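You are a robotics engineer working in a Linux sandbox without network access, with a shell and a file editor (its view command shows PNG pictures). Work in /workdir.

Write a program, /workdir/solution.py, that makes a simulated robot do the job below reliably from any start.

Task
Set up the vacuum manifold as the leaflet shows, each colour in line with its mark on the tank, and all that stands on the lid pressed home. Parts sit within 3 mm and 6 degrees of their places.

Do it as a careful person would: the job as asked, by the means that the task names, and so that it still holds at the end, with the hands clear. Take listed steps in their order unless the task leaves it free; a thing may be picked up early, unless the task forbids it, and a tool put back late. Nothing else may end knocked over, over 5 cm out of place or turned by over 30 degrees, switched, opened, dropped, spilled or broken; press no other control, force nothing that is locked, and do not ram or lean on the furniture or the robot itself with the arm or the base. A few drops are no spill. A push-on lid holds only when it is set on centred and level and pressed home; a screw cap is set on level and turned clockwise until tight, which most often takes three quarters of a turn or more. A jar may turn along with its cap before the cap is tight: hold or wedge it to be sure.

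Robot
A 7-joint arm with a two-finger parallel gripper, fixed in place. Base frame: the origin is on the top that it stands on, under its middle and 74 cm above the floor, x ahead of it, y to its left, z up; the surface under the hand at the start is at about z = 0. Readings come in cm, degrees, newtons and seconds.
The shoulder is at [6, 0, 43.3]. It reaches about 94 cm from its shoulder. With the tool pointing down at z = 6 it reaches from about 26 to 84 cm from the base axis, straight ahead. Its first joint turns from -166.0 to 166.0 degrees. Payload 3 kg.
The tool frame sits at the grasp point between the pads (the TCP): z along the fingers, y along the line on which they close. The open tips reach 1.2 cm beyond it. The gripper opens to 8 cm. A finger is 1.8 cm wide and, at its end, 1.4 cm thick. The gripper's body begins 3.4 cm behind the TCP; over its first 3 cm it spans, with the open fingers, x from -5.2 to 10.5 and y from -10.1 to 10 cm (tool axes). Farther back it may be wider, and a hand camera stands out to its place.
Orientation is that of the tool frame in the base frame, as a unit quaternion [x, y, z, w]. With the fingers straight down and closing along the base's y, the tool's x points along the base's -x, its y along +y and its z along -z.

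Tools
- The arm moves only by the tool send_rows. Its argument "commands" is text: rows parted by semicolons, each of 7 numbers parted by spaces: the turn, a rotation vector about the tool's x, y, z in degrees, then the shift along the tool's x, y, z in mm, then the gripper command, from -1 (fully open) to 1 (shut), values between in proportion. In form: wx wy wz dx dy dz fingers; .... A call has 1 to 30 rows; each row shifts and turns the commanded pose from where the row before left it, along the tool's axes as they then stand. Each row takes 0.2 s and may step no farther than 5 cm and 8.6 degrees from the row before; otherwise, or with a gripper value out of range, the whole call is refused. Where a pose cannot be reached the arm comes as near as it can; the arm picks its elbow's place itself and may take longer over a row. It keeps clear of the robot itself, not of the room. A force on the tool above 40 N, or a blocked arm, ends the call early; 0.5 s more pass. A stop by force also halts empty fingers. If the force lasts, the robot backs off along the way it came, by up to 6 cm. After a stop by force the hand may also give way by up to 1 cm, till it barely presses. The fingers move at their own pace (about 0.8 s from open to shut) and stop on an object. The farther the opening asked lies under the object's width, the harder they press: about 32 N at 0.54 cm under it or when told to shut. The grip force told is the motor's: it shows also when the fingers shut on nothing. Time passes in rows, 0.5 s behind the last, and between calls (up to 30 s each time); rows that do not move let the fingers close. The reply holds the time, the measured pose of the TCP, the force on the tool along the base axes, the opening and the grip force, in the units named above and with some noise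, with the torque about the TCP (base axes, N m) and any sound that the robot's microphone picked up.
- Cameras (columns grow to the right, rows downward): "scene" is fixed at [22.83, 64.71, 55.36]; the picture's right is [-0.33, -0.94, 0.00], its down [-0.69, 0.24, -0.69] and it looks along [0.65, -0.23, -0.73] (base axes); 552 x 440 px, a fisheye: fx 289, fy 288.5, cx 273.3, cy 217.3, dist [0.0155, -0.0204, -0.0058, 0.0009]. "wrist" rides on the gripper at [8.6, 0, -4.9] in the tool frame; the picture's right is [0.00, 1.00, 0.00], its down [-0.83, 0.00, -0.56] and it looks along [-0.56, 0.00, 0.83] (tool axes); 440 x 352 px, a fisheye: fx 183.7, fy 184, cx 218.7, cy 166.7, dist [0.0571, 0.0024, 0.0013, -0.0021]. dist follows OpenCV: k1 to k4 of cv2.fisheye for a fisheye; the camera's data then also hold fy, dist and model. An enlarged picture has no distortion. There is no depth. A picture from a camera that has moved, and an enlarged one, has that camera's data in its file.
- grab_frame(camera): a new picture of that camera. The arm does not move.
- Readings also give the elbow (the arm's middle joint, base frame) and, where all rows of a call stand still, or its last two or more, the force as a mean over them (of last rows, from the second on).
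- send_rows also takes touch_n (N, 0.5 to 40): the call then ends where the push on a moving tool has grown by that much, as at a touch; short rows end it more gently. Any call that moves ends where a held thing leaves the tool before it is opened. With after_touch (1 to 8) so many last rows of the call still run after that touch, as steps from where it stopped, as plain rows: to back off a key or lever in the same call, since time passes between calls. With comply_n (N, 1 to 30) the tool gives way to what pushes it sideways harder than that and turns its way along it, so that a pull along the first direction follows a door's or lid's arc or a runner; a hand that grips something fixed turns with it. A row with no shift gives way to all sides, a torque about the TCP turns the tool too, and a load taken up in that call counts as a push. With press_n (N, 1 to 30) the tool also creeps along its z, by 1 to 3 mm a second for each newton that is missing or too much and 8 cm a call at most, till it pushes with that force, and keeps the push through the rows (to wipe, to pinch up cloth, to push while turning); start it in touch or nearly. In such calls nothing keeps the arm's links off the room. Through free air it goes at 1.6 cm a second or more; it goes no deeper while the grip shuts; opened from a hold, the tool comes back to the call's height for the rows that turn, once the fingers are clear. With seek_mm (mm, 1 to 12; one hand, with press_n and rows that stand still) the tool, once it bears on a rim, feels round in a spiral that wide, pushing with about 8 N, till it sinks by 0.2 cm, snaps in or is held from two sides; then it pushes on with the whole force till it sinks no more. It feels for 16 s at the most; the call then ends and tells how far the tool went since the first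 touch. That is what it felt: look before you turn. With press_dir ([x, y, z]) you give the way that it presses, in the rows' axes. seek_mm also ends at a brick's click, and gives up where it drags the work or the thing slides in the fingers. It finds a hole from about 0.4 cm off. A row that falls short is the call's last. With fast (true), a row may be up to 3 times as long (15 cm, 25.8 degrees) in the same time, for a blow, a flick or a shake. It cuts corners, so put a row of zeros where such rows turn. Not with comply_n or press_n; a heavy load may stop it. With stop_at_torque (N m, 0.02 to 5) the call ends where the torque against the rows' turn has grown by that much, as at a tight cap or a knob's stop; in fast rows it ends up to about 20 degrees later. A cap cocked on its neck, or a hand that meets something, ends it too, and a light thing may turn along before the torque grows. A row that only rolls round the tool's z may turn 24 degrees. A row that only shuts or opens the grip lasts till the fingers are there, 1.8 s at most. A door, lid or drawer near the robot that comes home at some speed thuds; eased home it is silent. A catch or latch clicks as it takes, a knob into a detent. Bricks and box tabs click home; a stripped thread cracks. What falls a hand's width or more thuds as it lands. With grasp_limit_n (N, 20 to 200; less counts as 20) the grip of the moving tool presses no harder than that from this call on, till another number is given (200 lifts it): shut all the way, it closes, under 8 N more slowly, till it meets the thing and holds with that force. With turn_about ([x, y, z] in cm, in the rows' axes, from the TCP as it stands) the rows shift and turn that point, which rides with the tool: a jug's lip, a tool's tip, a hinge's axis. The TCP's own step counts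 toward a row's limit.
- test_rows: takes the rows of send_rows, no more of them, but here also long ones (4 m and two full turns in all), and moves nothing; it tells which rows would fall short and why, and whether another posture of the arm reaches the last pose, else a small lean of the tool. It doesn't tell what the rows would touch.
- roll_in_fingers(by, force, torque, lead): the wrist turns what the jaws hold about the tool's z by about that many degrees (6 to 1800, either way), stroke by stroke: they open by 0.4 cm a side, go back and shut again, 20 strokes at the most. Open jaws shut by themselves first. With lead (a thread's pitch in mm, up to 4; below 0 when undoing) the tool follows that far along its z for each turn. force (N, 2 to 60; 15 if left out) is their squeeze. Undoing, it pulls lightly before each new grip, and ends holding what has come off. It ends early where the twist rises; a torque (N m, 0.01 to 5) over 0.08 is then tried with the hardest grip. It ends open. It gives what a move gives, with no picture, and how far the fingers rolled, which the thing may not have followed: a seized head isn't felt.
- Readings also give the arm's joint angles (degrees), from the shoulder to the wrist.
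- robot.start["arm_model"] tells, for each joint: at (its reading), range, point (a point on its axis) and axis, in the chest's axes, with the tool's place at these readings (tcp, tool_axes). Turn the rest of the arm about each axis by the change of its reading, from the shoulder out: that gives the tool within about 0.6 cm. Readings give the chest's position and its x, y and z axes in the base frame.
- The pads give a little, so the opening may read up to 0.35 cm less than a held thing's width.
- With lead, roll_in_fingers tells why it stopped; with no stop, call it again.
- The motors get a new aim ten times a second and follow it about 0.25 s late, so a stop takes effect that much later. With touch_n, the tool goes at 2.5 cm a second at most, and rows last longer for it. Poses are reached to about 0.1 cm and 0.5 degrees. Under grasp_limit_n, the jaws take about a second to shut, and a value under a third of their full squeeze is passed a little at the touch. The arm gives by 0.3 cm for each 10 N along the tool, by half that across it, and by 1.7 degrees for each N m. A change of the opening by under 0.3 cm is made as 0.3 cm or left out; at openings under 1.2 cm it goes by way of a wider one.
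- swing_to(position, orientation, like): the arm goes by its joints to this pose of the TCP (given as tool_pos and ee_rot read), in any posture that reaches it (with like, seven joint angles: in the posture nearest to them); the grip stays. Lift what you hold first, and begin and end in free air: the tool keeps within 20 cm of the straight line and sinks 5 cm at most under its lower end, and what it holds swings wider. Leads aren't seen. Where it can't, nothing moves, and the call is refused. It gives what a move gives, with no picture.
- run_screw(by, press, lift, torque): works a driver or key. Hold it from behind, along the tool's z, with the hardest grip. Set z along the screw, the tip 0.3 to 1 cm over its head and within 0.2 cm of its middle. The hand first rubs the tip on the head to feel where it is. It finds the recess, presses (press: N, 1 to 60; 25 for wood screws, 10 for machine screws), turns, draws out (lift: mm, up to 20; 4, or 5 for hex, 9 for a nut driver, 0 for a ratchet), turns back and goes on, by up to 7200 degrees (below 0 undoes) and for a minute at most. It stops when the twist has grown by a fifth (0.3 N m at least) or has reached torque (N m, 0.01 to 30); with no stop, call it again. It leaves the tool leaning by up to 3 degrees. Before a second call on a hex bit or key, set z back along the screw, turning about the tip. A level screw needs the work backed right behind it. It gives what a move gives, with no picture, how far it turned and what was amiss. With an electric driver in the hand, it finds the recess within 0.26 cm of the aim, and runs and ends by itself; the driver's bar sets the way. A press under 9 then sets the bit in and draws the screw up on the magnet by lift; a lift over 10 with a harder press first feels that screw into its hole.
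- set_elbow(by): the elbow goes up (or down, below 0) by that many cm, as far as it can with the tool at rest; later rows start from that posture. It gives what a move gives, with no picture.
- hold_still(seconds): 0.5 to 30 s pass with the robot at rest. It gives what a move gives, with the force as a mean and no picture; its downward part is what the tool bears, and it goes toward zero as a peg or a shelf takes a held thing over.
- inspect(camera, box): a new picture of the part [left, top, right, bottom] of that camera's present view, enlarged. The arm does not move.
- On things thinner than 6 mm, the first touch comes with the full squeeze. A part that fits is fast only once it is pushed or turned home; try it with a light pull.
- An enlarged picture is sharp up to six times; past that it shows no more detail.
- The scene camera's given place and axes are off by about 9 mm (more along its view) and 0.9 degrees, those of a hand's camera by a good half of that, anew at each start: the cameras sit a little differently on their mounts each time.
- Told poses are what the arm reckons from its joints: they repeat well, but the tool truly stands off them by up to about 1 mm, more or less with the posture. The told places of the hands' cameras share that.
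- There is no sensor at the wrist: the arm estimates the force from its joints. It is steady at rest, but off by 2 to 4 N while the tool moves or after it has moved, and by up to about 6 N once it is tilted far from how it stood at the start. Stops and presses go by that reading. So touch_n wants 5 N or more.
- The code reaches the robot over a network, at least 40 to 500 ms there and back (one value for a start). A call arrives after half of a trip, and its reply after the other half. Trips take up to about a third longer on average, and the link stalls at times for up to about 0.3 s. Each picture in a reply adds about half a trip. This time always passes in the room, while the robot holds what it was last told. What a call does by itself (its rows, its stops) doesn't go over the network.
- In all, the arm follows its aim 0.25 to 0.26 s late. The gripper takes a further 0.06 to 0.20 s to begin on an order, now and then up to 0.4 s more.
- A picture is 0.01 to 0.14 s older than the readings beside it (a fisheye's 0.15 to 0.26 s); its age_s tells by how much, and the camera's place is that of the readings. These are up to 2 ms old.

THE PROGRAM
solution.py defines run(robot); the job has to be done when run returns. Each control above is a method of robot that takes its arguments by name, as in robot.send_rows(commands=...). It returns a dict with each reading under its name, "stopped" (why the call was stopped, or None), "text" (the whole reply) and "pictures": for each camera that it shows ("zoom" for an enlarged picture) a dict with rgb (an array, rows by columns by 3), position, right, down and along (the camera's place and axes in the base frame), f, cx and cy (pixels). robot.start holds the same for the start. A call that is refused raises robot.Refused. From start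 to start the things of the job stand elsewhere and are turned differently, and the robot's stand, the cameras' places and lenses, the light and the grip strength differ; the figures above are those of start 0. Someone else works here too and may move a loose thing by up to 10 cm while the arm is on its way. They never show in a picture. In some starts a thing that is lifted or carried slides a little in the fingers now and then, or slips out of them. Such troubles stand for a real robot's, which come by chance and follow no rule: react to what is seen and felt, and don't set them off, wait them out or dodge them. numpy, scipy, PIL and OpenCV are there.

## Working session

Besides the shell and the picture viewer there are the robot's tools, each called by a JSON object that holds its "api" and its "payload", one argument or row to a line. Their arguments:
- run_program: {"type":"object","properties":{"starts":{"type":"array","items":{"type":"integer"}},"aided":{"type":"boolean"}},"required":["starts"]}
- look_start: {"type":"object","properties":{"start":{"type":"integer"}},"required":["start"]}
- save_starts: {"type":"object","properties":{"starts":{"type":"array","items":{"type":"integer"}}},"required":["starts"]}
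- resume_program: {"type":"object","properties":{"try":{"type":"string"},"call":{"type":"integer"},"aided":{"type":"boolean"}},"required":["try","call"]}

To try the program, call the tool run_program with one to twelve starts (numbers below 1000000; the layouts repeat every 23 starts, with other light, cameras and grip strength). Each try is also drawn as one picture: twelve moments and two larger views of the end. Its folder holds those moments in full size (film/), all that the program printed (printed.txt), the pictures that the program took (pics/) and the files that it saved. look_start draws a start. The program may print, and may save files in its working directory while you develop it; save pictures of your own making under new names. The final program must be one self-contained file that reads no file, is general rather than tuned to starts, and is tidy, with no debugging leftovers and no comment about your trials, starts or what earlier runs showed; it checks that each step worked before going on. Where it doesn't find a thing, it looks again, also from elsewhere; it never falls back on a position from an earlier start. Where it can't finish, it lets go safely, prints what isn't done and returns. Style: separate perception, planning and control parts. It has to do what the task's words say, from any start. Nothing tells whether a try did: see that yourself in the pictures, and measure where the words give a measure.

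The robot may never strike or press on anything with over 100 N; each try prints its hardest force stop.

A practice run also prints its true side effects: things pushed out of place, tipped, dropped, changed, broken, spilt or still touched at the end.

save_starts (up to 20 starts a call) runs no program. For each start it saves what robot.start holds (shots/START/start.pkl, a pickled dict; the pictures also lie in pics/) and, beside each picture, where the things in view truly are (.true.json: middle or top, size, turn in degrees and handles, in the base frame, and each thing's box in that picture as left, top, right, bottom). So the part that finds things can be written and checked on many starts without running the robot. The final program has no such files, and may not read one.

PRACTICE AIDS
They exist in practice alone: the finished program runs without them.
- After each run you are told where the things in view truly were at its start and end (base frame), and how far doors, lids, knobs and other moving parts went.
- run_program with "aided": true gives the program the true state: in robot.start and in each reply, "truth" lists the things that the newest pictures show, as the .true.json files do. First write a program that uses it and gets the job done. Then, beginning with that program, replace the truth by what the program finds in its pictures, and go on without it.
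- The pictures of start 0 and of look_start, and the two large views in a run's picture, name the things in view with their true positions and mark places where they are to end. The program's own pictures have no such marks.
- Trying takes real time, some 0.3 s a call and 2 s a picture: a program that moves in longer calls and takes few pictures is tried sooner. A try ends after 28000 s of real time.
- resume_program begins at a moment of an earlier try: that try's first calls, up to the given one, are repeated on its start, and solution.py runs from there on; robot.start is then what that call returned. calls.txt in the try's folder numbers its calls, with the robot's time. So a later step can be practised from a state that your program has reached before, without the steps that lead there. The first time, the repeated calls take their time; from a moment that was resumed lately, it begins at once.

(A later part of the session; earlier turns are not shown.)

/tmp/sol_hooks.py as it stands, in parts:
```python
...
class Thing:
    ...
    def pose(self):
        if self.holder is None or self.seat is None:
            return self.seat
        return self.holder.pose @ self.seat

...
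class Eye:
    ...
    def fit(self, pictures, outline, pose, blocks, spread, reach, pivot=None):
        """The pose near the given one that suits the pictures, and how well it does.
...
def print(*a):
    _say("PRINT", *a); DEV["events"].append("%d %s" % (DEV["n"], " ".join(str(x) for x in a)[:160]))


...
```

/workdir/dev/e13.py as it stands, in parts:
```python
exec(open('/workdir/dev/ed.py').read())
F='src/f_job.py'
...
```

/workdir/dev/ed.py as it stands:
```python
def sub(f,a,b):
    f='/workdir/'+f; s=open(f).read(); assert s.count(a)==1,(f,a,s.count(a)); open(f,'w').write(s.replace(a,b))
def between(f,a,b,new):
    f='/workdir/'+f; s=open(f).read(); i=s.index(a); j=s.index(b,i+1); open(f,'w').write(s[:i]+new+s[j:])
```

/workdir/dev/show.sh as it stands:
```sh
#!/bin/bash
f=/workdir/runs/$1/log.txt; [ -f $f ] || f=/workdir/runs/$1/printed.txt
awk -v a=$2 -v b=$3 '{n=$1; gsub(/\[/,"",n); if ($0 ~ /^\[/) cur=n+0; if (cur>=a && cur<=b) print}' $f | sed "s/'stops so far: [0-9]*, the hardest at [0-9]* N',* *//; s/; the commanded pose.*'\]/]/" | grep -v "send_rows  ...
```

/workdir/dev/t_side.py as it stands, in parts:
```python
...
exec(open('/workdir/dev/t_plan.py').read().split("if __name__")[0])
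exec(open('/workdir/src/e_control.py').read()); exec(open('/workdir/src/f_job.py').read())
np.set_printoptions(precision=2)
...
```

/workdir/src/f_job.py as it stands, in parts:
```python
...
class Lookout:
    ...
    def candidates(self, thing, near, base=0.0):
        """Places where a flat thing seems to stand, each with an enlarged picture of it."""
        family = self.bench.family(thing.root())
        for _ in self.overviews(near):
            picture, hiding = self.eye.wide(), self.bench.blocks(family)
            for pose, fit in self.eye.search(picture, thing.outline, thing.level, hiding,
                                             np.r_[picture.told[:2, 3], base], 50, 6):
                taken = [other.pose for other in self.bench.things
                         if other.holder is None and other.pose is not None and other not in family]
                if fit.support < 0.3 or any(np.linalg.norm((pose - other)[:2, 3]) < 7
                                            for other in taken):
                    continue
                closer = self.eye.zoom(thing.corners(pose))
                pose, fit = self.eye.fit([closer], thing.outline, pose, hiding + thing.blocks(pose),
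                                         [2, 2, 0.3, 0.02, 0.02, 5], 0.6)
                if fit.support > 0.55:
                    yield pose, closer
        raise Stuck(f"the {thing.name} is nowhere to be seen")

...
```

```bash
cd /workdir; dev/show.sh 029_start34 208 290 170 | head -50; cat dev/v3.py; ls runs/029_start34/pics | tail -60 | tr '\n' ' '
```

```text
[210 362]    fit locate vial tray sup 0.80 n 209 [-0.    0.01  0.06 -0.   -0.   -0.07]
[213 366]    fit see_held red tap sup 0.61 n 51 [ 0.04 -0.03 -0.09  0.36  0.12  0.  ]
[213 366]    SEE note_grip red tap step [ 0.04 -0.03 -0.09  0.36  0.12  0.  ] foot [ 0.04 -0.05 -0.09]
[214 369]       ~  ['heard: thud', 'stopped in row 9: the held thing left the tool'] [72.03, 11.21, 22.91] F [1.0, 0.2, -0.6] op 0.0
[214 369] EVENT heard: thud [12.5, 35.0, -3.2, 99.2, 2.2, 45.7, 24.6]
[214 369] EVENT stopped in row 9: the held thing left the tool [12.5, 35.0, -3.2, 99.2, 2.2, 45.7, 24.6]
[214 369] PRINT Trying again, because it slipped out of the fingers.
[220 382]    fit locate vial tray sup 0.84 n 350 [ 0.05 -0.04  0.04 -0.   -0.    0.02]
[220 382]    fit stands_right red tap sup 0.05 n 19 [ 0.35  0.03 -0.05 -0.04  0.77  0.  ]
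[220 382] EVENT    TRUE seated red tap [-0.2   1.3   0.03] yaw -71.2 tilt 42/0.0
[220 382] EVENT not right red tap  0.05 n 19 [ 0.35  0.03 -0.05 -0.04  0.77  0.  ]
[233 403]    fit confirm red tap sup 0.26 n 37 [ 0.03  0.03  0.42  0.   -5.26 16.16]
[235 405] SWING [-6.7, 27.3, 16.1, 106.6, -10.3, 47.2, -79.2] [7.7, 26.5, 0.4, 106.4, -0.3, 46.9, -85.8] [ 0.09 -0.    0.01] None
[245 419] SWING [27.3, 27.9, -18.6, 106.3, 11.8, 47.7, 90.1] [11.4, 26.7, -1.2, 106.3, 0.9, 47.1, 97.0] [ 0.01 -0.03 -0.  ] None
[247 425]    fit confirm red tap sup 0.27 n 39 [  0.2   -0.05   0.48  -0.    -5.46 -15.24]
[249 428] SWING [-17.9, 29.9, 28.5, 105.9, -18.5, 48.6, -72.7] [7.9, 26.6, 0.1, 106.4, -0.3, 47.0, -84.2] [0.01 0.03 0.01] None
[256 437] SWING [-4.1, 10.0, -28.1, 109.3, 4.3, 81.8, -3.8] [-29.1, 8.8, -1.6, 109.4, 0.6, 81.6, -0.8] [0.01 0.01 0.04] None
[261 449]    fit confirm red tap sup 0.23 n 29 [ 0.19 -0.22  0.23  0.    1.4  -1.9 ]
[263 453] SWING [-24.7, 32.3, 36.6, 105.6, -24.6, 50.2, -93.2] [7.4, 26.5, 1.0, 106.3, -0.7, 47.3, -108.0] [-0.    0.1   0.06] None
[266 460] SWING [32.1, 18.3, -17.7, 121.0, 8.8, 41.4, 35.2] [14.9, 17.5, -0.1, 121.1, 0.3, 41.0, 41.1] [-0.02  0.04 -0.04] None
[268 465]    fit confirm red tap sup 0.10 n 13 [ 0.02 -0.08 -0.16  0.    0.04  0.43]
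[269 467] SWING [-11.6, 22.8, 25.8, 115.8, -13.7, 44.3, -130.9] [11.5, 20.5, 1.6, 116.0, -0.2, 43.4, -140.0] [-0.01 -0.04  0.05] None
[276 476] SWING [7.8, -8.1, -15.8, 129.8, -1.8, 78.1, 1.9] [-8.5, -7.8, 0.1, 129.7, 0.1, 78.1, 0.2] [0.01 0.03 0.01] None
[281 488]    fit confirm red tap sup 0.34 n 40 [ 0.33 -0.    0.44  0.   -7.44  5.03]
[283 491] SWING [-19.2, 30.1, 30.1, 106.1, -19.8, 48.9, -82.6] [7.3, 26.6, 0.9, 106.5, -0.8, 47.0, -94.6] [-0.03 -0.01  0.04] None
[289 496] PRINT Stopped, because the red tap has fallen and is nowhere to be seen. Not in place: red tap, yellow tap, green tap, blue tap, red cartridge, yellow cartridge
[290 500] SWING [3.9, 38.0, -19.0, 67.2, 10.1, 96.4, -5.3] [-8.3, 36.8, -0.2, 67.2, 0.1, 95.9, 0.1] [0.04 0.01 0.01] None
import sys; A=sys.argv[1:]; sys.argv=sys.argv[:1]
exec(open('/workdir/dev/view.py').read().split("if __name__")[0])
ims=[];lab=[]
for spec in A[0].split():
    run,calls=spec.split(':'); L=load(run)
    for c in calls.split(','):
      for i,l in enumerate(L):
        if l['tag'].startswith(c.replace('_',' ')+' ') or l['tag']==c.replace('_',' '):
            ims.append(draw(*unpack(l),l['pose'],l['pose0'],gain=float(A[3]) if len(A)>3 else 1)); lab.append('%s %d %s %.2f'%(run[4:],i,l['tag'],l['sup']))
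mont(ims,int(A[1]),int(A[2]),labels=lab)
269_zoom.json 269_zoom.png 272_zoom.json 272_zoom.png 277_zoom.json 277_zoom.png 278_zoom.json 278_zoom.png 279_zoom.json 279_zoom.png 280_zoom.json 280_zoom.png 281_zoom.json 281_zoom.png 283_zoom.json 283_zoom.png 287_zoom.json 287_zoom.png 292_zoom.json 292_zoom.png 293_zoom.json 293_zoom.png 294_zoom.json 294_zoom.png 295_zoom.json 295_zoom.png 296_zoom.json 296_zoom.png 299_zoom.json 299_zoom.png 302_zoom.json 302_zoom.png 307_zoom.json 307_zoom.png 310_zoom.json 310_zoom.png 313_zoom.json 313_zoom.png 314_zoom.json 314_zoom.png 315_zoom.json 315_zoom.png 316_zoom.json 316_zoom.png 317_zoom.json 317_zoom.png 320_zoom.json 320_zoom.png 324_zoom.json 324_zoom.png 328_zoom.json 328_zoom.png 329_zoom.json 329_zoom.png 330_zoom.json 330_zoom.png 331_zoom.json 331_zoom.png 332_zoom.json 332_zoom.png 
```

```bash
cd /workdir; export OMP_NUM_THREADS=1; python3 dev/v3.py "029_start34:220,233,247,281" 3 400 1.3; cat dev/x_drop.py | head -60; cat dev/l_drop.py | head -30; ls runs | tr '\n' ' '
```

```text
_rng = np.random.default_rng(int(time.time() * 1000) % 100000)
DROPS = []
def _things():
    T = DEV["truth"]; return T["things"] if isinstance(T, dict) else T

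def emulate(job, thing, holder, seat):
    arm, eye = job.arm, job.eye
    origin = thing.pose
    follow = arm.follow
    def stop_lift(poses, *a, **k):
        if k.get("stride") == 3.0: return True
        return follow(poses, *a, **k)
    arm.follow = stop_lift
    job.take(thing, holder.pose @ seat)
    del arm.follow
    top = at_height(job.planner.place(thing, holder.pose @ seat) @ invert(thing.seat), HIGHWAY)
    lift = job.way_back[-2::-1]; on = sum(route(lift[-1], top), [])
    if _rng.random() < 0.5:
        k = _rng.integers(2, len(lift) - 2); first, second = lift[:k], lift[k:]; stride = 3.0
    else:
        k = _rng.integers(0, max(1, len(on) - 2)); first, second = lift + on[:k], on[k:k + 4]; stride = 4.5
    arm.follow(first, stride=3.0, ease_in=True)
    at = arm.pose
    arm.set_fingers(thing.kind.width + 0.6)
    arm.follow(second[:4], stride=stride, rest=8)
    thing.put(None)
    rec = dict(name=thing.name, origin=origin, at=at, after=arm.pose, pics=[], mount=eye.mount, true=None,
               bench=[(t.name, t.pose) for t in job.bench.things])
    pack = lambda p: dict(data=p.data, hand=arm.pose, opening=arm.opening, truth=DEV["truth"])
    r, az = to_polar(at)[:2]
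    job.pilot.go_to(from_polar(np.clip(r, 46, 66), az, 40, 0, -20))
    rec["pics"].append(pack(eye.wide()))
    known = [apply(t.pose, CENTRES[t.kind.name]) for t in job.bench.things if t.kind and t.pose is not None]
    known += [d["true"]["centre"] for d in DROPS if d["true"]]
    for dx, dy in ((0, 0), (-13, -13), (13, -13), (-13, 13), (13, 13)):
        rec["pics"].append(pack(eye.zoom_at(np.r_[at[:2, 3] + [dx, dy], 0], 11)))
        for t in _things():
            if thing.name in t["name"] and all(np.linalg.norm(np.array(t["centre"]) - k) > 0.6 for k in known): rec["true"] = t
    if rec["true"]:
        c = np.array(rec["true"]["centre"])
        try:
            for turn, back in ((0, 0), (60, 9)):
                job.pilot.go_to(overhead(c, to_polar(shift(*c))[1] + turn, back))
                rec["pics"].append(pack(eye.zoom_at(c, 5)))
                for t in _things():
                    if t["name"] == rec["true"]["name"] and np.linalg.norm(c - t["centre"]) < 3: rec["last"] = t
        except Trouble as e: event(e)
        event("DROP", thing.name, "from", (at - origin)[:3, 3], "went", c - np.r_[at[:2, 3], 0], "tilt", rec["true"]["tilt"], "rolled %.1f" % np.linalg.norm(c - rec.get("last", rec["true"])["centre"]))
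    else: event("DROP", thing.name, "from", (at - origin)[:3, 3], "not seen")
    DROPS.append(rec); pickle.dump(DROPS, open("drops.pkl", "wb"))

def _drop_run(self):
    self.lookout.survey()
    steps = leaflet_steps(self.bench)
    def drop(i):
        try: emulate(self, *steps[i])
        except (Trouble, Stuck) as e:
            event("failed", steps[i].thing.name, e); self.arm.__dict__.pop("follow", None)
import pickle,glob,numpy as np
np.set_printoptions(precision=1,suppress=True,linewidth=200)
for f in sorted(glob.glob('/workdir/runs/016_start*/drops.pkl'),key=lambda s:int(s.split('start')[1].split('/')[0])):
    D=pickle.load(open(f,'rb'))
    for i,d in enumerate(D):
        t=d.get('last',d['true'])
        if t: print(f.split('/')[-2][4:],i,d['name'],'c',np.array(t['centre']),'from origin %.1f'%np.linalg.norm((np.array(t['centre'])-d['origin'][:3,3])[:2]),'from drop %.1f'%np.linalg.norm((np.array(t['centre'])-d['at'][:3,3])[:2]),'h %.0f'%(d['at'][2,3]),'tilt',t['tilt'],'yaw',t['yaw'],len(d['pics']))
        else: print(f.split('/')[-2][4:],i,d['name'],'none')
print(t)
003_start3 004_start3 005_start2 006_start1 007_start3 008_start1 009_start1 009_start8 010_start0 010_start1 010_start10 010_start11 010_start12 010_start2 010_start3 010_start4 010_start5 010_start6 010_start7 010_start9 011_start9 012_start9 013_start9 014_start13 014_start14 014_start5 014_start8 015_start13 015_start14 015_start15 015_start16 015_start17 015_start18 015_start19 015_start20 015_start21 015_start22 015_start5 015_start8 016_start0 016_start11 016_start15 016_start16 016_start18 016_start2 016_start22 016_start4 016_start6 016_start9 017_start23 017_start24 017_start25 017_start26 017_start27 017_start28 018_start29 018_start30 018_start31 018_start32 018_start33 018_start34 018_start35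 018_start36 018_start37 018_start38 018_start39 018_start40 024_start30 024_start32 024_start34 024_start38 024_start39 024_start41 024_start42 024_start43 024_start44 024_start45 024_start46 024_start47 025_start107 025_start38 026_start38 027_start38 028_start219 028_start222 028_start38 029_start34 029_start38 029_start39 029_start41 029_start43 029_start44 029_start46 029_start48 029_start49 029_start50 029_start51 029_start52 
```

View /workdir/v/a.png

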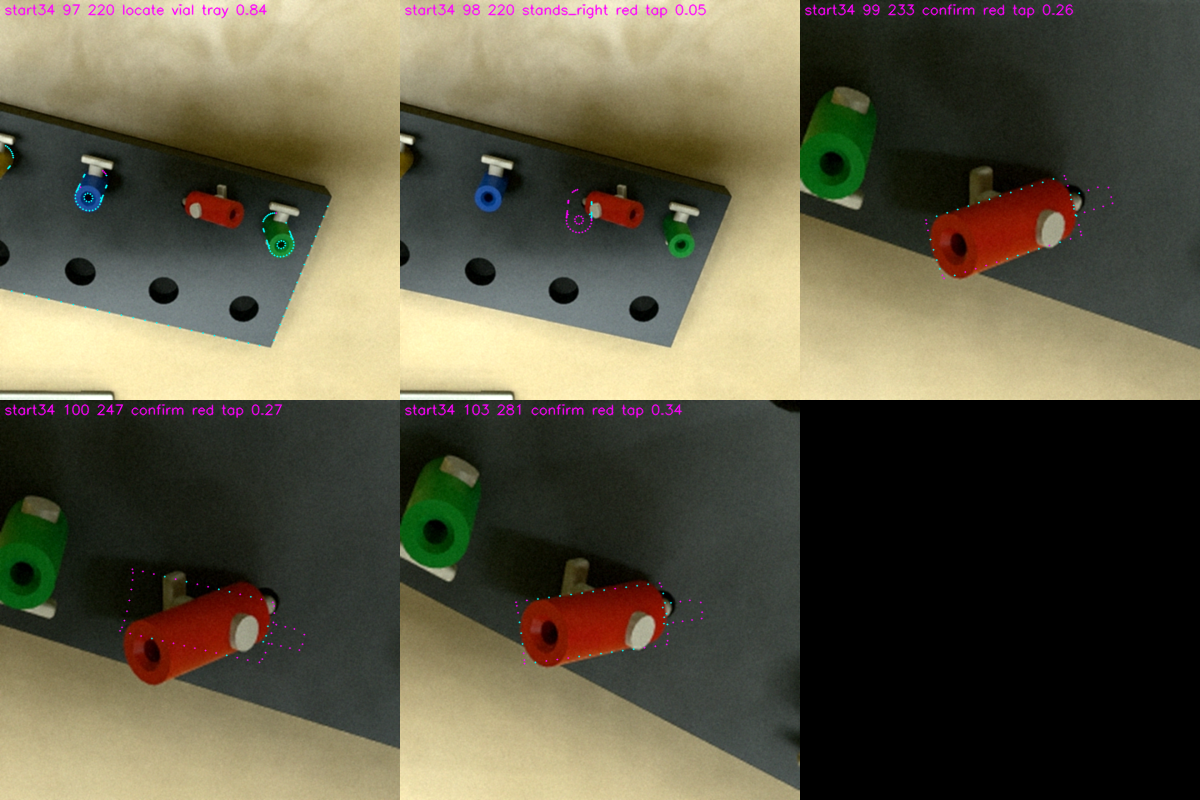

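```bash
cd /workdir; python3 dev/l_drop.py | cut -c1-140 | awk '{$2="";print}' | sed 's/from origin/o/; s/from drop/d/' | sort -k3,3 -k2,2 | cut -c1-100 | head -110
```

```text
{'name':  vial', 'centre': [71.0, -46.9, 3.3], 'size': [1.6, 1.6, 5.8], 'yaw': 164.0, 'tilt': 0, 'fo
start0  carrier c [ 82.9 -25.5 3.2] o 0.2 d 0.2 h 9 tilt 0 yaw -178.0 7
start16  gauge c [46.9 -9.1 1.9] o 10.1 d 0.2 h 27 tilt 0 yaw 125.0 8
start6  gauge c [45.1 4.7 1.9] o 17.6 d 2.3 h 27 tilt 0 yaw -158.0 8
start0  lid c [ 43. -33.5 1.9] o 24.9 d 5.0 h 27 tilt 180 yaw 178.0 8
start11  stopper c [53.5 7.4 0.7] o 8.7 d 8.6 h 21 tilt 90 yaw 90.0 8
start16  stopper c [ 51. -36.4 0.7] o 21.9 d 12.7 h 27 tilt 90 yaw -171.0 8
start2  stopper c [41.6 3. 2.5] o 1.2 d 1.1 h 15 tilt 90 yaw -139.0 8
start6  stopper c [37.3 4.6 3.1] o 1.4 d 0.1 h 19 tilt 0 yaw -171.0 8
start0  blue cartridge c [48. -1.1 1.5] o 5.2 d 5.3 h 27 tilt 101 yaw 92.0 8
start11  blue cartridge c [44.3 3. 2.6] o 1.0 d 1.2 h 10 tilt 90 yaw 166.0 8
start2  blue cartridge c [48.9 7.8 0.9] o 13.6 d 17.0 h 27 tilt 88 yaw -143.0 8
start16  green cartridge c [ 44.4 -26.2 0.8] o 18.7 d 2.7 h 27 tilt 89 yaw -43.0 8
start18  green cartridge c [ 44. -30.4 0.9] o 17.5 d 2.9 h 27 tilt 89 yaw -79.0 8
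start11  red cartridge c [29.6 15.9 2.6] o 8.0 d 9.7 h 27 tilt 90 yaw 5.0 7
start15  red cartridge c [ 6.9 32.1 4.3] o 0.1 d 0.1 h 12 tilt 0 yaw -75.0 8
start16  red cartridge c [37.1 -7.5 2.6] o 4.6 d 3.2 h 20 tilt 89 yaw 60.0 8
start2  red cartridge c [30.2 0.6 2.6] o 3.8 d 2.7 h 12 tilt 89 yaw 147.0 7
start6  red cartridge c [43.7 -5.8 0.9] o 16.6 d 4.7 h 27 tilt 88 yaw 13.0 8
start0  yellow cartridge c [39. -4.2 2.6] o 1.9 d 1.9 h 12 tilt 90 yaw -159.0 8
start15  yellow cartridge c [ 8.4 41.6 2. ] o 4.1 d 4.2 h 16 tilt 111 yaw -123.0 8
start18  yellow cartridge c [ 46. -26.7 0.8] o 9.8 d 5.3 h 27 tilt 89 yaw 103.0 8
start6  yellow cartridge c [ 25.7 -29.4 -73.1] o 30.7 d 31.7 h 27 tilt 88 yaw 145.0 8
start0  gauge none
start11  gauge none
start15  gauge none
start18  gauge none
start2  gauge none
start0  stopper none
start15  stopper none
start18  stopper none
start15  blue tap c [ 6.9 54.3 0.7] o 11.0 d 4.9 h 27 tilt 90 yaw -158.0 8
start2  blue tap c [67.3 4.1 2.9] o 0.3 d 0.2 h 20 tilt 0 yaw -171.0 8
start0  green tap c [78.6 0. 2.9] o 0.3 d 0.4 h 8 tilt 0 yaw 158.0 8
start15  green tap c [ 0.8 61.9 2.5] o 10.9 d 5.4 h 27 tilt 90 yaw -96.0 8
start16  green tap c [ 49.1 -35.5 1.4] o 28.2 d 9.4 h 27 tilt 77 yaw 121.0 8
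start6  green tap c [ 69. 47.7 -72.9] o 49.1 d 48.0 h 27 tilt 95 yaw 62.0 8
start0  red tap c [57.6 -2.3 1.1] o 16.7 d 10.2 h 27 tilt 95 yaw -159.0 8
start16  red tap c [ 72.3 -43.2 2.9] o 0.4 d 0.4 h 16 tilt 0 yaw 121.0 8
start18  red tap c [ 48.6 -36.7 0.7] o 17.8 d 8.3 h 27 tilt 90 yaw -131.0 8
start2  red tap c [58.2 -3.3 0.7] o 16.2 d 7.1 h 27 tilt 90 yaw 116.0 8
start11  yellow tap c [62.6 14.1 2.9] o 0.2 d 0.3 h 12 tilt 0 yaw 165.0 8
start18  yellow tap c [ 64. -21.1 0.7] o 8.0 d 8.0 h 10 tilt 90 yaw 148.0 8
start6  yellow tap c [ 58.3 -12.3 1. ] o 12.6 d 6.5 h 27 tilt 105 yaw -71.0 8
start15  blue vial c [13.3 63.9 1.1] o 12.9 d 7.6 h 27 tilt 83 yaw -106.0 8
start2  blue vial c [73.2 -0.8 3.3] o 0.1 d 0.1 h 22 tilt 0 yaw -171.0 8
start22  blue vial c [ 71. -46.9 3.3] o 0.1 d 0.1 h 21 tilt 0 yaw 164.0 8
start6  blue vial c [75.7 -6.2 3.3] o 0.1 d 0.1 h 27 tilt 0 yaw -174.0 8
start11  green vial c [57.9 1.9 2.9] o 7.5 d 1.1 h 27 tilt 0 yaw -142.0 8
start18  green vial c [ 54.3 -31. 3.4] o 0.4 d 0.5 h 19 tilt 12 yaw 148.0 8
start11  red vial c [66.4 9. 2.9] o 1.8 d 1.8 h 27 tilt 72 yaw 164.0 8
start15  red vial c [ 3.5 63.9 3.3] o 0.1 d 0.1 h 19 tilt 0 yaw -82.0 8
start16  red vial c [ 61.6 -39.6 4.7] o 4.0 d 1.2 h 27 tilt 0 yaw 122.0 8
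start18  red vial c [ 56.1 -32.9 2.6] o 2.7 d 3.3 h 27 tilt 90 yaw 158.0 8
start2  red vial c [69.5 0.5 2.6] o 2.4 d 2.5 h 27 tilt 90 yaw 142.0 8
start6  red vial c [70.8 -6.7 3.3] o 0.1 d 0.1 h 20 tilt 0 yaw -175.0 8
start16  yellow vial c [ 69.1 -50. 4.7] o 0.9 d 0.9 h 27 tilt 0 yaw 121.0 8
start22  yellow vial c [ 45.1 -37.3 7.2] o 32.8 d 0.5 h 27 tilt 0 yaw 6.0 8
```

```bash
cd /workdir; for f in runs/0*/log.txt; do awk -v f=$f '/GRASP/{g=$0} /~.*left the tool/{print f, substr(g,1,70), "|", substr($0,1,150)}' $f; done | sed 's/runs.//; s/.log.txt//; s/stopped in//; s/the held thing left the tool//' | cut -c1-230; echo; for d in runs/01[4-8]_* runs/024_* runs/029_*; do n=$(grep -c "slid" $d/events.txt); m=$(grep -c "left the tool" $d/events.txt); [ "$n$m" != "00" ] && echo -n "${d#runs/}:$n/$m "; done
```

```text
014_start13 [417 617] GRASP yellow tap [57.61 51.56  4.68 19.08  0.  ] ways 13 12 | [424 632]       ~  ['heard: thud', ' row 10: '] [41.96, 45.12, 27.08] F [1.0, 0.6, 1.9] op 0.0
016_start4 [23 33] GRASP carrier [78.95 35.73  6.22 -9.05  4.  ] ways 12 11 | [29 48]       ~  [' row 8: '] [70.12, 46.13, 20.94] F [-1.6, 0.4, -0.3] op 0.0
016_start9 [22 31] GRASP carrier [76.32 -4.62  6.2  16.27 -0.  ] ways 12 11 | [27 44]       ~  [' row 7: '] [81.96, -6.29, 15.93] F [0.4, -0.2, -1.4] op 0.0
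017_start24 [878 1842] GRASP yellow cartridge [ 57.43 -39.57   3.76  93.8  -34.94] | [883 1856]       ~  ['heard: thud', ' row 10: '] [50.24, -36.59, 23.55] F [-0.3, -1.7, -1.2] op 0.0
024_start30 [134 245] GRASP gauge [  22.88    2.17    3.96 -112.41   16.  ] ways 1 | [141 261]       ~  [' row 8: '] [31.45, 1.06, 13.8] F [1.0, -0.1, 0.6] op 0.0
024_start47 [21 29] GRASP carrier [ 81.36 -50.57   6.26  -2.36  12.  ] ways 12 11 | [26 41]       ~  [' row 6: '] [57.86, -62.65, 14.52] F [1.6, -1.1, 0.5] op 0.0
029_start34 [207 352] GRASP red tap [67.1   9.62  4.73 25.37 -0.  ] ways 13 12 | [214 369]       ~  ['heard: thud', ' row 9: '] [72.03, 11.21, 22.91] F [1.0, 0.2, -0.6] op 0.0
029_start51 [23 29] GRASP carrier [ 78.71  35.49   6.22 -14.31   4.  ] ways 12 11 | [28 41]       ~  [' row 7: '] [70.11, 45.67, 16.68] F [1.9, -0.9, 2.9] op 0.0
029_start51 [131 206] GRASP lid [ 24.22   1.77   3.38 129.4    8.  ] ways 19 19 | [138 227]       ~  [' row 7: '] [30.92, 0.8, 12.17] F [1.9, -0.7, -0.5] op 0.0

014_start13:2/1 014_start14:1/0 014_start5:1/0 015_start21:1/0 016_start15:1/0 016_start4:0/1 016_start9:0/1 017_start24:0/1 017_start27:3/0 017_start28:4/0 018_start29:2/0 018_start30:1/0 018_start32:1/0 018_start34:4/0 018_start37:1/0 018_start39:6/0 024_start30:0/1 024_start32:6/0 024_start34:12/0 024_start39:21/0 024_start41:12/0 024_start42:3/0 024_start43:8/0 024_start44:7/0 024_start45:9/0 024_start46:7/0 024_start47:13/1 029_start34:3/1 029_start41:2/0 029_start43:1/0 029_start51:5/2 
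```

```bash
cd /workdir; sed -n 134,140p runs/029_start49/calls.txt | cut -c1-330; grep -n "force on the tool passed" -B4 runs/024_start45/log.txt | cut -c1-220 | head; cat > solution.py <<'EOF'
def run(robot):
    def show(r):
        print(r["tool_pos"], r["ee_rot"], "F", r["wrist_force"], "T", r["torque"], "op", r["opening"], r["joint angles"], r["stopped"])
    show(robot.start)
    f = 1 - robot.start["opening"] / 4
    show(robot.send_rows(commands="0 0 0 0 0 0 %f;0 0 0 0 0 0 %f;0 0 0 0 0 0 %f" % (f, f, f)))
    robot.inspect(camera="wrist", box=[120, 120, 320, 320])
    for op in (3.0, 2.6, 2.2, 0):
        show(robot.send_rows(commands="0 0 0 0 0 0 %f" % (1 - op / 4)))
    robot.inspect(camera="wrist", box=[120, 120, 320, 320])
EOF
```

```text
134 214.1 s send_rows
135 214.3 s inspect
136 217.9 s send_rows
137 219.4 s send_rows
138 224.3 s send_rows
139 226.0 s send_rows
140 227.8 s swing_to
97-[122 192]    fit stands_right blue vial sup 0.71 n 52 [ 0.04  0.12  0.14 -0.11  0.49 -0.  ]
98-[122 192]    TRUE seated blue vial [-0.   -0.07  0.  ] yaw 0.3 tilt 0/0.0
99-[122 192] GRASP lid [  22.26  -66.77    3.38 -204.76    8.  ] ways 17 23
100-[126 204]    fit locate lid sup 0.74 n 184 [ 0.04  0.01 -0.06 -0.    0.   -0.01]
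101:[129 210]       ~  ['stopped in row 2: the force on the tool passed its limit at 40 N (the readings are from after the stop)'] [14.74, -20.42, 3.35] F [0.3, -1.1, 0.3] op 2.47
102:[129 210] EVENT stopped in row 2: the force on the tool passed its limit at 40 N (the  [-36.1, 46.4, -33.4, 163.0, -53.4, -26.4, -151.3]
103:[129 210] PRINT Trying again, because the arm was stopped in row 2: the force on the tool passed its limit at 40 N (the readings are from after the stop).
```

{"api": "resume_program", "payload": {
  "try": "029_start49",
  "call": 136,
  "aided": true
}}

```text
start 49: the program ran to its end; ended at 225 s after 7 calls; force stops 1, the hardest at 40 N; side effects: spe lid is still touched; picture: runs/030_start49/film.png
truly, at the start (base frame, cm): manifold tank middle [53.4, -8.6, 4.3], turned -164.0 degrees; vial carrier middle [84.7, -10.2, 3.2], turned -156.0 degrees; manifold lid middle [23.3, -11.0, 1.9], turned -167.0 degrees; red vial middle [70.2, 7.6, 3.3], turned -170.0 degrees; yellow vial middle [80.1, 9.3, 3.3], turned -170.0 degrees; green vial middle [65.3, 6.8, 3.3], turned -170.0 degrees; blue vial middle [75.1, 8.5, 3.3], turned -170.0 degrees; red tap middle [74.2, 14.2, 2.9], turned -170.0 degrees; red cartridge middle [26.2, 10.5, 4.3], turned 159.0 degrees; yellow tap middle [64.3, 12.5, 2.9], turned -170.0 degrees; yellow cartridge middle [35.5, 7.0, 4.3], turned 159.0 degrees; green tap middle [79.1, 15.0, 2.9], turned -170.0 degrees; green cartridge middle [30.8, 8.8, 4.3], turned 159.0 degrees; blue tap middle [69.3, 13.3, 2.9], turned -170.0 degrees; blue cartridge middle [40.2, 5.3, 4.3], turned 159.0 degrees; black stopper middle [42.1, 10.4, 2.3], turned 159.0 degrees
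truly, at the end (base frame, cm): manifold tank middle [53.4, -8.6, 4.3], turned -164.0 degrees; vial carrier middle [54.6, -8.2, 4.4], turned -164.0 degrees; manifold lid middle [23.3, -11.1, 1.9], turned -167.0 degrees; red vial middle [61.1, -6.4, 4.5], turned 136.0 degrees; yellow vial middle [58.1, -7.2, 4.5], turned 150.0 degrees; green vial middle [51.2, -9.3, 4.5], turned -164.0 degrees; blue vial middle [48.1, -10.1, 4.5], turned 151.0 degrees; red tap middle [74.2, 14.2, 2.9], turned -170.0 degrees; red cartridge middle [26.2, 10.5, 4.3], turned 159.0 degrees; yellow tap middle [64.3, 12.5, 2.9], turned -170.0 degrees; yellow cartridge middle [35.5, 7.0, 4.3], turned 159.0 degrees; green tap middle [79.1, 15.0, 2.9], turned -170.0 degrees; green cartridge middle [30.8, 8.8, 4.3], turned 159.0 degrees; blue tap middle [69.3, 13.3, 2.9], turned -170.0 degrees; blue cartridge middle [40.2, 5.3, 4.3], turned 159.0 degrees; black stopper middle [42.1, 10.4, 2.3], turned 159.0 degrees
[23.33, -11.14, 3.4] [-0.116, 0.978, -0.022, -0.172] F [0.6, 1.5, 0.0] T [-0.1, 0.04, 0.15] op 3.68 [-2.4, 39.3, -27.3, 162.4, -55.4, -4.9, 14.8] None
[23.32, -11.13, 3.41] [-0.116, 0.978, -0.022, -0.171] F [0.9, 1.4, 0.1] T [-0.09, 0.06, 0.14] op 3.68 [-2.3, 39.3, -27.4, 162.4, -55.4, -5.0, 14.7] None
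[23.32, -11.13, 3.4] [-0.116, 0.978, -0.022, -0.171] F [0.8, 1.2, -0.2] T [-0.07, 0.06, 0.14] op 2.99 [-2.3, 39.3, -27.4, 162.4, -55.4, -5.0, 14.7] None
[23.32, -11.12, 3.4] [-0.116, 0.978, -0.022, -0.171] F [0.9, 1.7, -0.2] T [-0.08, 0.08, 0.14] op 2.58 [-2.3, 39.3, -27.4, 162.4, -55.4, -5.0, 14.7] None
[23.34, -11.13, 3.44] [-0.115, 0.978, -0.022, -0.171] F [0.8, 0.7, -1.2] T [-0.08, -0.05, 0.04] op 2.46 [-2.5, 39.2, -27.3, 162.5, -55.4, -5.0, 14.7] None
[23.38, -11.08, 3.4] [-0.117, 0.978, -0.021, -0.171] F [2.0, 1.4, 0.8] T [-0.19, 0.4, -0.03] op 2.46 [-2.7, 39.2, -27.1, 162.4, -55.4, -4.9, 14.6] stopped in row 1: the force on the tool passed its limit at 40 N (the readings are from after the stop); the commanded pose is now the measured one
```

```bash
cd /workdir; cat dev/x_slip.py; cat dev/x_short.py; for r in runs/017_*; do echo == $r; grep -v "TRUE\|slid\|sought\|twist" $r/events.txt | cut -c1-130 | head -14; done
```

```text
_rng = np.random.default_rng(int(time.time() * 1000) % 100000)
SLIP = dict(armed=None)
P_SLIP = dict(carrier=.4, lid=.4, vial=.4, gauge=.5, stopper=.35, tap=.3, cartridge=.5)

@wrap(Arm, "_send")
def _(old, self, steps, **options):
    held = DEV["job"].bench.held() if DEV["job"] else []
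    if SLIP["armed"] and held and self.gripped and not options and len(steps) > 4:
        if SLIP["armed"] == "travel": SLIP["armed"] = "now"
        else:
            SLIP["armed"] = None
            k = _rng.integers(3, min(len(steps), 11)); old(self, steps[:k])
            at = self.pose; g = self.gripped; self.set_fingers(held[0].kind.width + 0.6)
            old(self, steps[k:k + 3] + [np.zeros(6)] * 2); self.aim = self.pose
            self.open_to(0); self.gripped = g
            event("SLIP", held[0].name, "at", at[:3, 3]); self._check_grip(); return None
    return old(self, steps, **options)

def where(thing):
    T = DEV["truth"]; T = T["things"] if isinstance(T, dict) else T
    return [(t["centre"], t["tilt"], t["yaw"]) for t in T if thing.name in t["name"]]

@wrap(Lookout, "find")
def _(old, self, thing, seats):
    n = DEV["n"]
    old(self, thing, seats)
    event("FOUND", thing.name, "on", getattr(thing.holder, "name", None), "toppled", thing.toppled, thing.pose[:3, 3], "tilt %.0f" % tilt_of(thing.pose), "calls", DEV["n"] - n)
    if thing.kind:
        t = true_of(thing)
        event("   err", t and (np.array(t["centre"]) - apply(thing.pose, CENTRES[thing.kind.name]), t["tilt"]))

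def _slip_run(self):
    self.lookout.survey()
    for thing, holder, seat in leaflet_steps(self.bench):
        if holder.kind and holder.root() is not self.bench.tank: continue
        SLIP["armed"] = ("now" if _rng.random() < .75 else "travel") if _rng.random() < P_SLIP[thing.kind.name] else None
        if thing.kind is LID and SLIP["armed"]: SLIP["armed"] = "now"
        tried = SLIP["armed"]
        try:
            self.carry_out(thing, holder, seat)
            if tried: event("RECOVERED", thing.name)
        except (Stuck, Trouble, self.arm.robot.Refused) as e:
            event("GAVE UP", thing.name, e, where(thing)); SLIP["armed"] = None
            self.arm.knocks = 0; self.snaps_due = self.arm.snaps
            try: self.withdraw()
            except (Stuck, Trouble) as e: event("withdraw", e)
            if not thing.small: break
            if thing.holder is None and thing.pose[2, 3] > 4: thing.put(None); self.bench.things.remove(thing)
    self.withdraw()
Job.run = _slip_run

_steps = leaflet_steps
def leaflet_steps(bench):
    s = _steps(bench); x = DEV["job"].arm.robot.start["tool_pos"]
    return [s[i] for i in ([0, 1, 3] if abs(x[1] - START_Y) < 0.05 else [5, 6, 7, 9, 13])]
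START_Y = -42.85
== runs/017_start23
29 heard: thud [-17.6, 5.8, 10.0, 141.1, 4.5, 25.5, -23.7]
30 SLIP carrier at [ 65.62 -11.61  26.93]
30 Trying again, because it slipped out of the fingers.
40 GAVE UP carrier the carrier is nowhere to be seen [([65.7, -7.5, 2.8], 106, 162.0)]
== runs/017_start24
65 heard: thud [-56.6, 13.2, 2.9, 127.7, -1.0, 39.1, 39.6]
66 SLIP yellow vial at [ 43.96 -44.24  26.85]
66 Trying again, because it slipped out of the fingers.
71 not right yellow vial  0.85 n 255 [ 0.03 -0.02  0.02 -0.    0.   -0.01]
221 GAVE UP yellow vial the yellow vial has fallen and is nowhere to be seen [([43.4, -44.3, 11.5], 0, 99.0)]
230 heard: thud [-32.8, 18.3, -5.9, 119.7, 2.6, 41.8, 20.4]
231 SLIP green vial at [ 51.74 -36.39  24.41]
231 Trying again, because it slipped out of the fingers.
235 not right green vial  0.09 n 17 [ 0.08 -0.02 -0.05  0.29 -0.09 -0.  ]
343 FOUND green vial on None toppled False [ 52.12 -35.56  -0.  ] tilt 5 calls 112
343    err (array([-0.14, -0.42,  0.51]), 13)
362 RECOVERED green vial
371 heard: thud [-51.0, -1.3, -4.3, 147.6, 0.8, 34.0, 36.3]
372 SLIP blue vial at [ 31.29 -36.41  26.92]
== runs/017_start25
82 SLIP green vial at [63.35 -2.45 13.8 ]
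82 Trying again, because it slipped out of the fingers.
88 FOUND green vial on vial tray toppled False [63.42 -2.49  0.44] tilt 0 calls 6
88    err (array([-0.22, -0.01, -0.04]), 0)
105 RECOVERED green vial
131 heard: thud [-52.5, 6.7, -5.7, 170.5, -31.3, 10.0, -194.5]
132 SLIP lid at [ 21.45 -20.9   12.06]
132 Trying again, because it slipped out of the fingers.
137 FOUND lid on None toppled False [ 21.39 -21.1    0.  ] tilt 0 calls 5
137    err (array([0.01, 0.2 , 0.  ]), 0)
156 RECOVERED lid
167 heard: thud [-1.8, 4.4, -12.3, 140.0, -18.7, 37.1, -74.5]
168 SLIP gauge at [51.74 -7.1  27.14]
168 Trying again, because it slipped out of the fingers.
== runs/017_start26
145 SLIP gauge at [30.68 15.93 13.84]
145 Trying again, because it slipped out of the fingers.
151 not right gauge  0.88 n 487 [ 0.    0.05  0.04  0.   -0.   -0.04]
173 FOUND gauge on None toppled False [30.37 15.75  1.86] tilt 3 calls 28
173    err None
224 RECOVERED gauge
270 heard: thud [12.5, 36.0, -1.3, 90.6, 1.0, 53.8, 1.2]
271 SLIP red tap at [74.19 13.83 24.08]
271 Trying again, because it slipped out of the fingers.
278 not right red tap  0.00 n 0 [0. 0. 0. 0. 0. 0.]
293 FOUND red tap on None toppled True [73.93 14.1   2.55] tilt 90 calls 22
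293    err (array([ 0.07,  0.02, -0.05]), 90)
293 GAVE UP red tap there is no free way to the red tap [([72.3, 13.2, 2.5], 90, 127.0)]
330 SLIP green tap at [79.17 14.64 12.15]
== runs/017_start27
31 SLIP carrier at [70.06 46.05  6.94]
31 Trying again, because it slipped out of the fingers.
35 FOUND carrier on None toppled False [69.98 45.92  0.  ] tilt 0 calls 4
35    err (array([ 0.02, -0.02,  0.  ]), 0)
53 RECOVERED carrier
79 heard: thud [28.2, 13.6, 3.1, 126.7, -1.2, 39.6, 26.3]
80 SLIP yellow vial at [54.67 31.69 27.12]
80 Trying again, because it slipped out of the fingers.
85 not right yellow vial  0.83 n 244 [ 0.   -0.04  0.03  0.    0.    0.03]
256 GAVE UP yellow vial the yellow vial has fallen and is nowhere to be seen [([53.0, 33.0, 9.2], 60, -153.0)]
283 SLIP blue vial at [56.06 50.62 11.03]
283 Trying again, because it slipped out of the fingers.
289 FOUND blue vial on vial tray toppled False [56.11 50.61  0.44] tilt 0 calls 6
289    err (array([-0.11,  0.09, -0.04]), 0)
== runs/017_start28
93 heard: thud [19.1, 13.8, 17.2, 127.5, -6.5, 39.5, -72.0]
94 SLIP green vial at [50.6  35.51 27.02]
94 Trying again, because it slipped out of the fingers.
99 not right green vial  0.89 n 267 [ 0.08 -0.02  0.08 -0.   -0.   -0.01]
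151 FOUND green vial on None toppled False [50.31 34.25  0.18] tilt 0 calls 57
151    err (array([-0.  ,  0.05, -0.18]), 0)
168 RECOVERED green vial
213 SLIP gauge at [21.15 25.97 10.83]
213 Trying again, because it slipped out of the fingers.
220 not right gauge  0.85 n 414 [-0.05 -0.    0.03  0.   -0.   -0.36]
254 FOUND gauge on None toppled False [21.98 26.92  0.34] tilt 6 calls 41
254    err (array([-0.22, -0.31,  0.82]), 32)
278 Trying again, because the gauge is not where it was.
282 not right gauge  0.40 n 59 [-0.11  0.2   0.26 -0.32 -0.18  0.  ]
```

```bash
cd /workdir; cat > /tmp/e.py <<'EOF'
exec(open('/workdir/dev/ed.py').read())
sub('src/f_job.py', '''                if fit.support > 0.55:
                    yield pose, closer''', '''                if fit.support > 0.55 and (thing.kind is None or abs(pose[2, 3] - base) < 0.6):
                    yield pose, closer''')
EOF
python3 /tmp/e.py; cat dev/view.py | head -40; cat dev/t_fall6.py; cat runs/029_start34/pics/269_zoom.json; cat dev/t_plan.py | head -50
```

```text
import sys,pickle,glob; sys.path.insert(0,'/workdir/dev')
exec(''.join(open(f'/workdir/src/{n}.py').read() for n in ('a_base','b_models','c_percept','d_plan')))
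from mont import mont,load
np.set_printoptions(precision=2,suppress=True,linewidth=200)
def unpack(l):
    p=Picture(l['pic']); o=Outline(); o.rows=l['outline']; o.tubes=l['tubes']; bl=[Block(*b) for b in l['blocks']]
    e=Eye.__new__(Eye); e.mount=l['mount']; return p,o,bl,e
def draw(p,o,bl,e,pose,pose0=None,scale=2,gain=1.0):
    im=cv2.resize(np.clip(p.data['rgb']*gain,0,255).astype(np.uint8),None,fx=scale,fy=scale,interpolation=cv2.INTER_CUBIC)
    ic=invert(e.camera(p))@pose; ed=find_edges(p,o,[b.placed(invert(pose if pose0 is None else pose0)) for b in bl],ic,3.0)
    if len(ed.points):
        u=p.project(apply(ic,ed.points)); miss=((u-ed.pixels)*ed.normals).sum(1)
        for q,m,f in zip(u,miss,ed.strength>1):
            c=(0,255,255) if f and abs(m)<0.9+p.data['f']/700 else (255,0,255)
            cv2.circle(im,(int(((q[0]+.5)*scale-.5)*16),int(((q[1]+.5)*scale-.5)*16)),24,c,-1,cv2.LINE_AA,4)
    return im
if __name__=='__main__':
    L=load(sys.argv[1])
    if len(sys.argv)<3:
        for i,l in enumerate(L): print(i,l['tag'],'%.2f'%l['sup'],end=' | ')
    else:
        idx=eval(sys.argv[2]) if sys.argv[2][0] in '[r' else [i for i,l in enumerate(L) if sys.argv[2][1:] in l['tag']]
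        ims=[draw(*unpack(L[i]),L[i]['pose'],L[i]['pose0']) for i in idx]
        mont(ims,int(sys.argv[3]),int(sys.argv[4]),labels=['%d %s %.2f'%(i,L[i]['tag'],L[i]['sup']) for i in idx])
import sys; B=sys.argv[1:]
exec(open('/workdir/dev/t_fall.py').read().split("if __name__=='__main__':")[0])
for r in pickle.load(open('/workdir/v/lying.pkl','rb')):
    b=Bench(); b.things=[]; rest=[]
    for n,p in r['bench']:
        if p is not None:
            x=mk(n); x.put(p); b.things.append(x)
            if n=='tank': b.tank=x
    th=mk(r['name']); k=th.kind; th.put(r['pose']@postures(th)[-1].part_pose); b.things.append(th)
    K=b.tank.pose; P=Planner(b); lidz=8.0
    def add(n,x,z):
        t=mk(n); t.put(K@shift(x,0,z)); b.things.append(t)
    if k is not VIAL:
        b.things=[t for t in b.things if t.name!='lid']; add('lid',0,8); add('gauge',0,10.7)
        if k is not STOPPER: add('stopper',-10,9.9); add('stopper',10,9.9)
        for c,x in STATIONS.items():
            if k is CARTRIDGE or (k is TAP and x<STATIONS[th.colour]): add(c+' tap',x,9.9)
            if k is CARTRIDGE and x<STATIONS[th.colour]: add(c+' cartridge',x,12.9)
    tg=dict(vial=r['origin'],stopper=K@shift(-10,0,9.9),tap=K@shift(STATIONS.get(th.colour,0),0,9.9),cartridge=K@shift(STATIONS.get(th.colour,0),0,12.9))[k.name]
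    t0=time.time(); out=''
    skin=hand_skin(k.width+OPENING_TO_TAKE); oth=b.blocks([th])
    ok=sorted({l for l,h,p in grips(th) if awkwardness(th.pose@hand_pose(p,h[0],l),0,skin,oth)<np.inf})
    for name,target in (('final',tg),('tray',r['origin'])):
      try:
        g=P.grasp(th,target); c,t=P.placing(th,g.hand,target,False); hand=t@g.hand
        top=at_height(hand,HIGHWAY); bad=sum(not reachable(p) for p in sum(route(g.way_out[-1],top),[]))
        out+=' | %s pick %s put %s j %s bad %d'%(name,to_polar(th.pose@g.hand)[3:].round(),to_polar(hand)[3:].round(),joints_for(hand)[3:].round(),bad)
      except Stuck: out+=' | %s --'%name
    print('%-5s %-16s'%(r['tag'],r['name']),(ok[0],max([x for x in ok if x<0],default=0),min([x for x in ok if x>0],default=0),ok[-1]) if ok else '',out,'%.1fs'%(time.time()-t0))
{"position": [72.54, 20.81, 32.03], "right": [0.9973, 0.0734, -0.0057], "down": [0.0641, -0.8268, 0.5589], "along": [0.0363, -0.5577, -0.8293], "f": 1641.4, "cx": 175.3, "cy": 686.5, "age_s": 0.248}import sys,pickle,time,json; sys.path.insert(0,'/workdir/dev')
exec(''.join(open(f'/workdir/src/{n}.py').read() for n in ('a_base','b_models','c_percept','d_plan')))
np.set_printoptions(precision=0,suppress=True,linewidth=200)
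def tr(i):
    t={}
    for c in ('scene','wrist'):
        for x in json.load(open(f'/workdir/shots/{i}/pics/000_{c}.true.json'))['things']: t[x['name']]=x
    f=lambda n,d: shift(*t[n]['centre'][:2],0,t[n]['yaw'])@shift(*d)
    return dict(tank=f('manifold tank',[-1.05,0]),carrier=f('vial carrier',[0,0]),lid=f('manifold lid',[0,0]),trayA=f('red vial',[-2.5,-2.75]),trayB=f('red cartridge',[-7.5,-2.75]))
def world(i):
    T=tr(i); b=Bench()
    b.tank.put(T['tank']); b.carrier.put(T['carrier']); b.lid.put(T['lid'])
    for k,plan,cols in (('trayA','vial tray','yellow blue red green green red blue yellow'.split()),('trayB','cartridge tray','blue yellow green red'.split()+[None]*3)):
        t=make_tray(); t.put(T[k]); b.things.append(t)
        for (kind,seat),c in zip([(k,s) for k,ss in TRAY_PLANS[plan].items() for s in ss],cols):
            p=make_part(kind,c); p.holder,p.seat=t,seat; b.things.append(p)
    return b
def steps(b):
    yield b.carrier,b.tank,shift(z=TANK_FLOOR)
    for c,x in STATIONS.items(): yield b.parts(VIAL,c)[0],b.carrier,shift(x,0,CARRIER_FLOOR)
    yield b.lid,b.tank,shift(z=TANK_RIM-LID_SPIGOT)
    yield b.parts(GAUGE)[0],b.lid,shift(z=SOCKET_TOP-GAUGE.entry)
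    for s,x in zip(b.parts(STOPPER),END_PORTS): yield s,b.lid,shift(x,0,PORT_TOP-.8)
    for c,x in STATIONS.items(): yield b.parts(TAP,c)[0],b.lid,shift(x,0,PORT_TOP-.8)
    for c,x in STATIONS.items(): yield b.parts(CARTRIDGE,c)[0],b.parts(TAP,c)[0],shift(0,0,3.0)
if __name__=='__main__':
  for i in eval(sys.argv[1]):
    d=pickle.load(open(f'/workdir/shots/{i}/start.pkl','rb')); b=world(i); P=Planner(b); out='%2d'%i; t0=time.time(); last=from_polar(50,0,27)
    for th,h,seat in steps(b):
        try:
            g=P.grasp(th,h.pose@seat); pol=to_polar(th.pose@g.hand); c,tg=P.placing(th,g.hand,h.pose@seat)
            side=[np.linalg.norm((w-th.pose@g.hand)[:2,3]) for w in (g.way_in[0],g.way_out[-1])]
            top=at_height(tg@g.hand,HIGHWAY)
            bad=sum(not reachable(p) for p in sum(route(last,g.way_in[0])+route(g.way_out[-1],top),[])); last=top
            cl=clearance(apply(th.pose@g.hand,hand_skin(th.kind.width+1.2)),b.blocks([th])); cl2=clearance(apply(tg@g.hand,hand_skin(th.kind.width+.55)),b.blocks([th]))
            if pol[4] or abs(pol[3])>90 or max(side)>.1 or bad or min(cl,cl2)<.2 or len(sys.argv)>2:
                if abs(pol[4])>.1 or abs(pol[3])>90 or max(side)>.1 or bad or min(cl,cl2)<.2 or len(sys.argv)>2:
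                    out+='\n    %-16s r%.0f tw%.0f>%.0f lean%.0f side %.0f/%.0f cl %.2f/%.2f %s'%(th.name,pol[0],pol[3],to_polar(top)[3],pol[4],*side,cl,cl2,'BAD%d'%bad if bad else '')
        except Stuck as e: out+='\n    STUCK '+th.name; tg=h.pose@seat
        th.put(tg,h)
    print(out,' %.0fs'%(time.time()-t0),flush=True)
```

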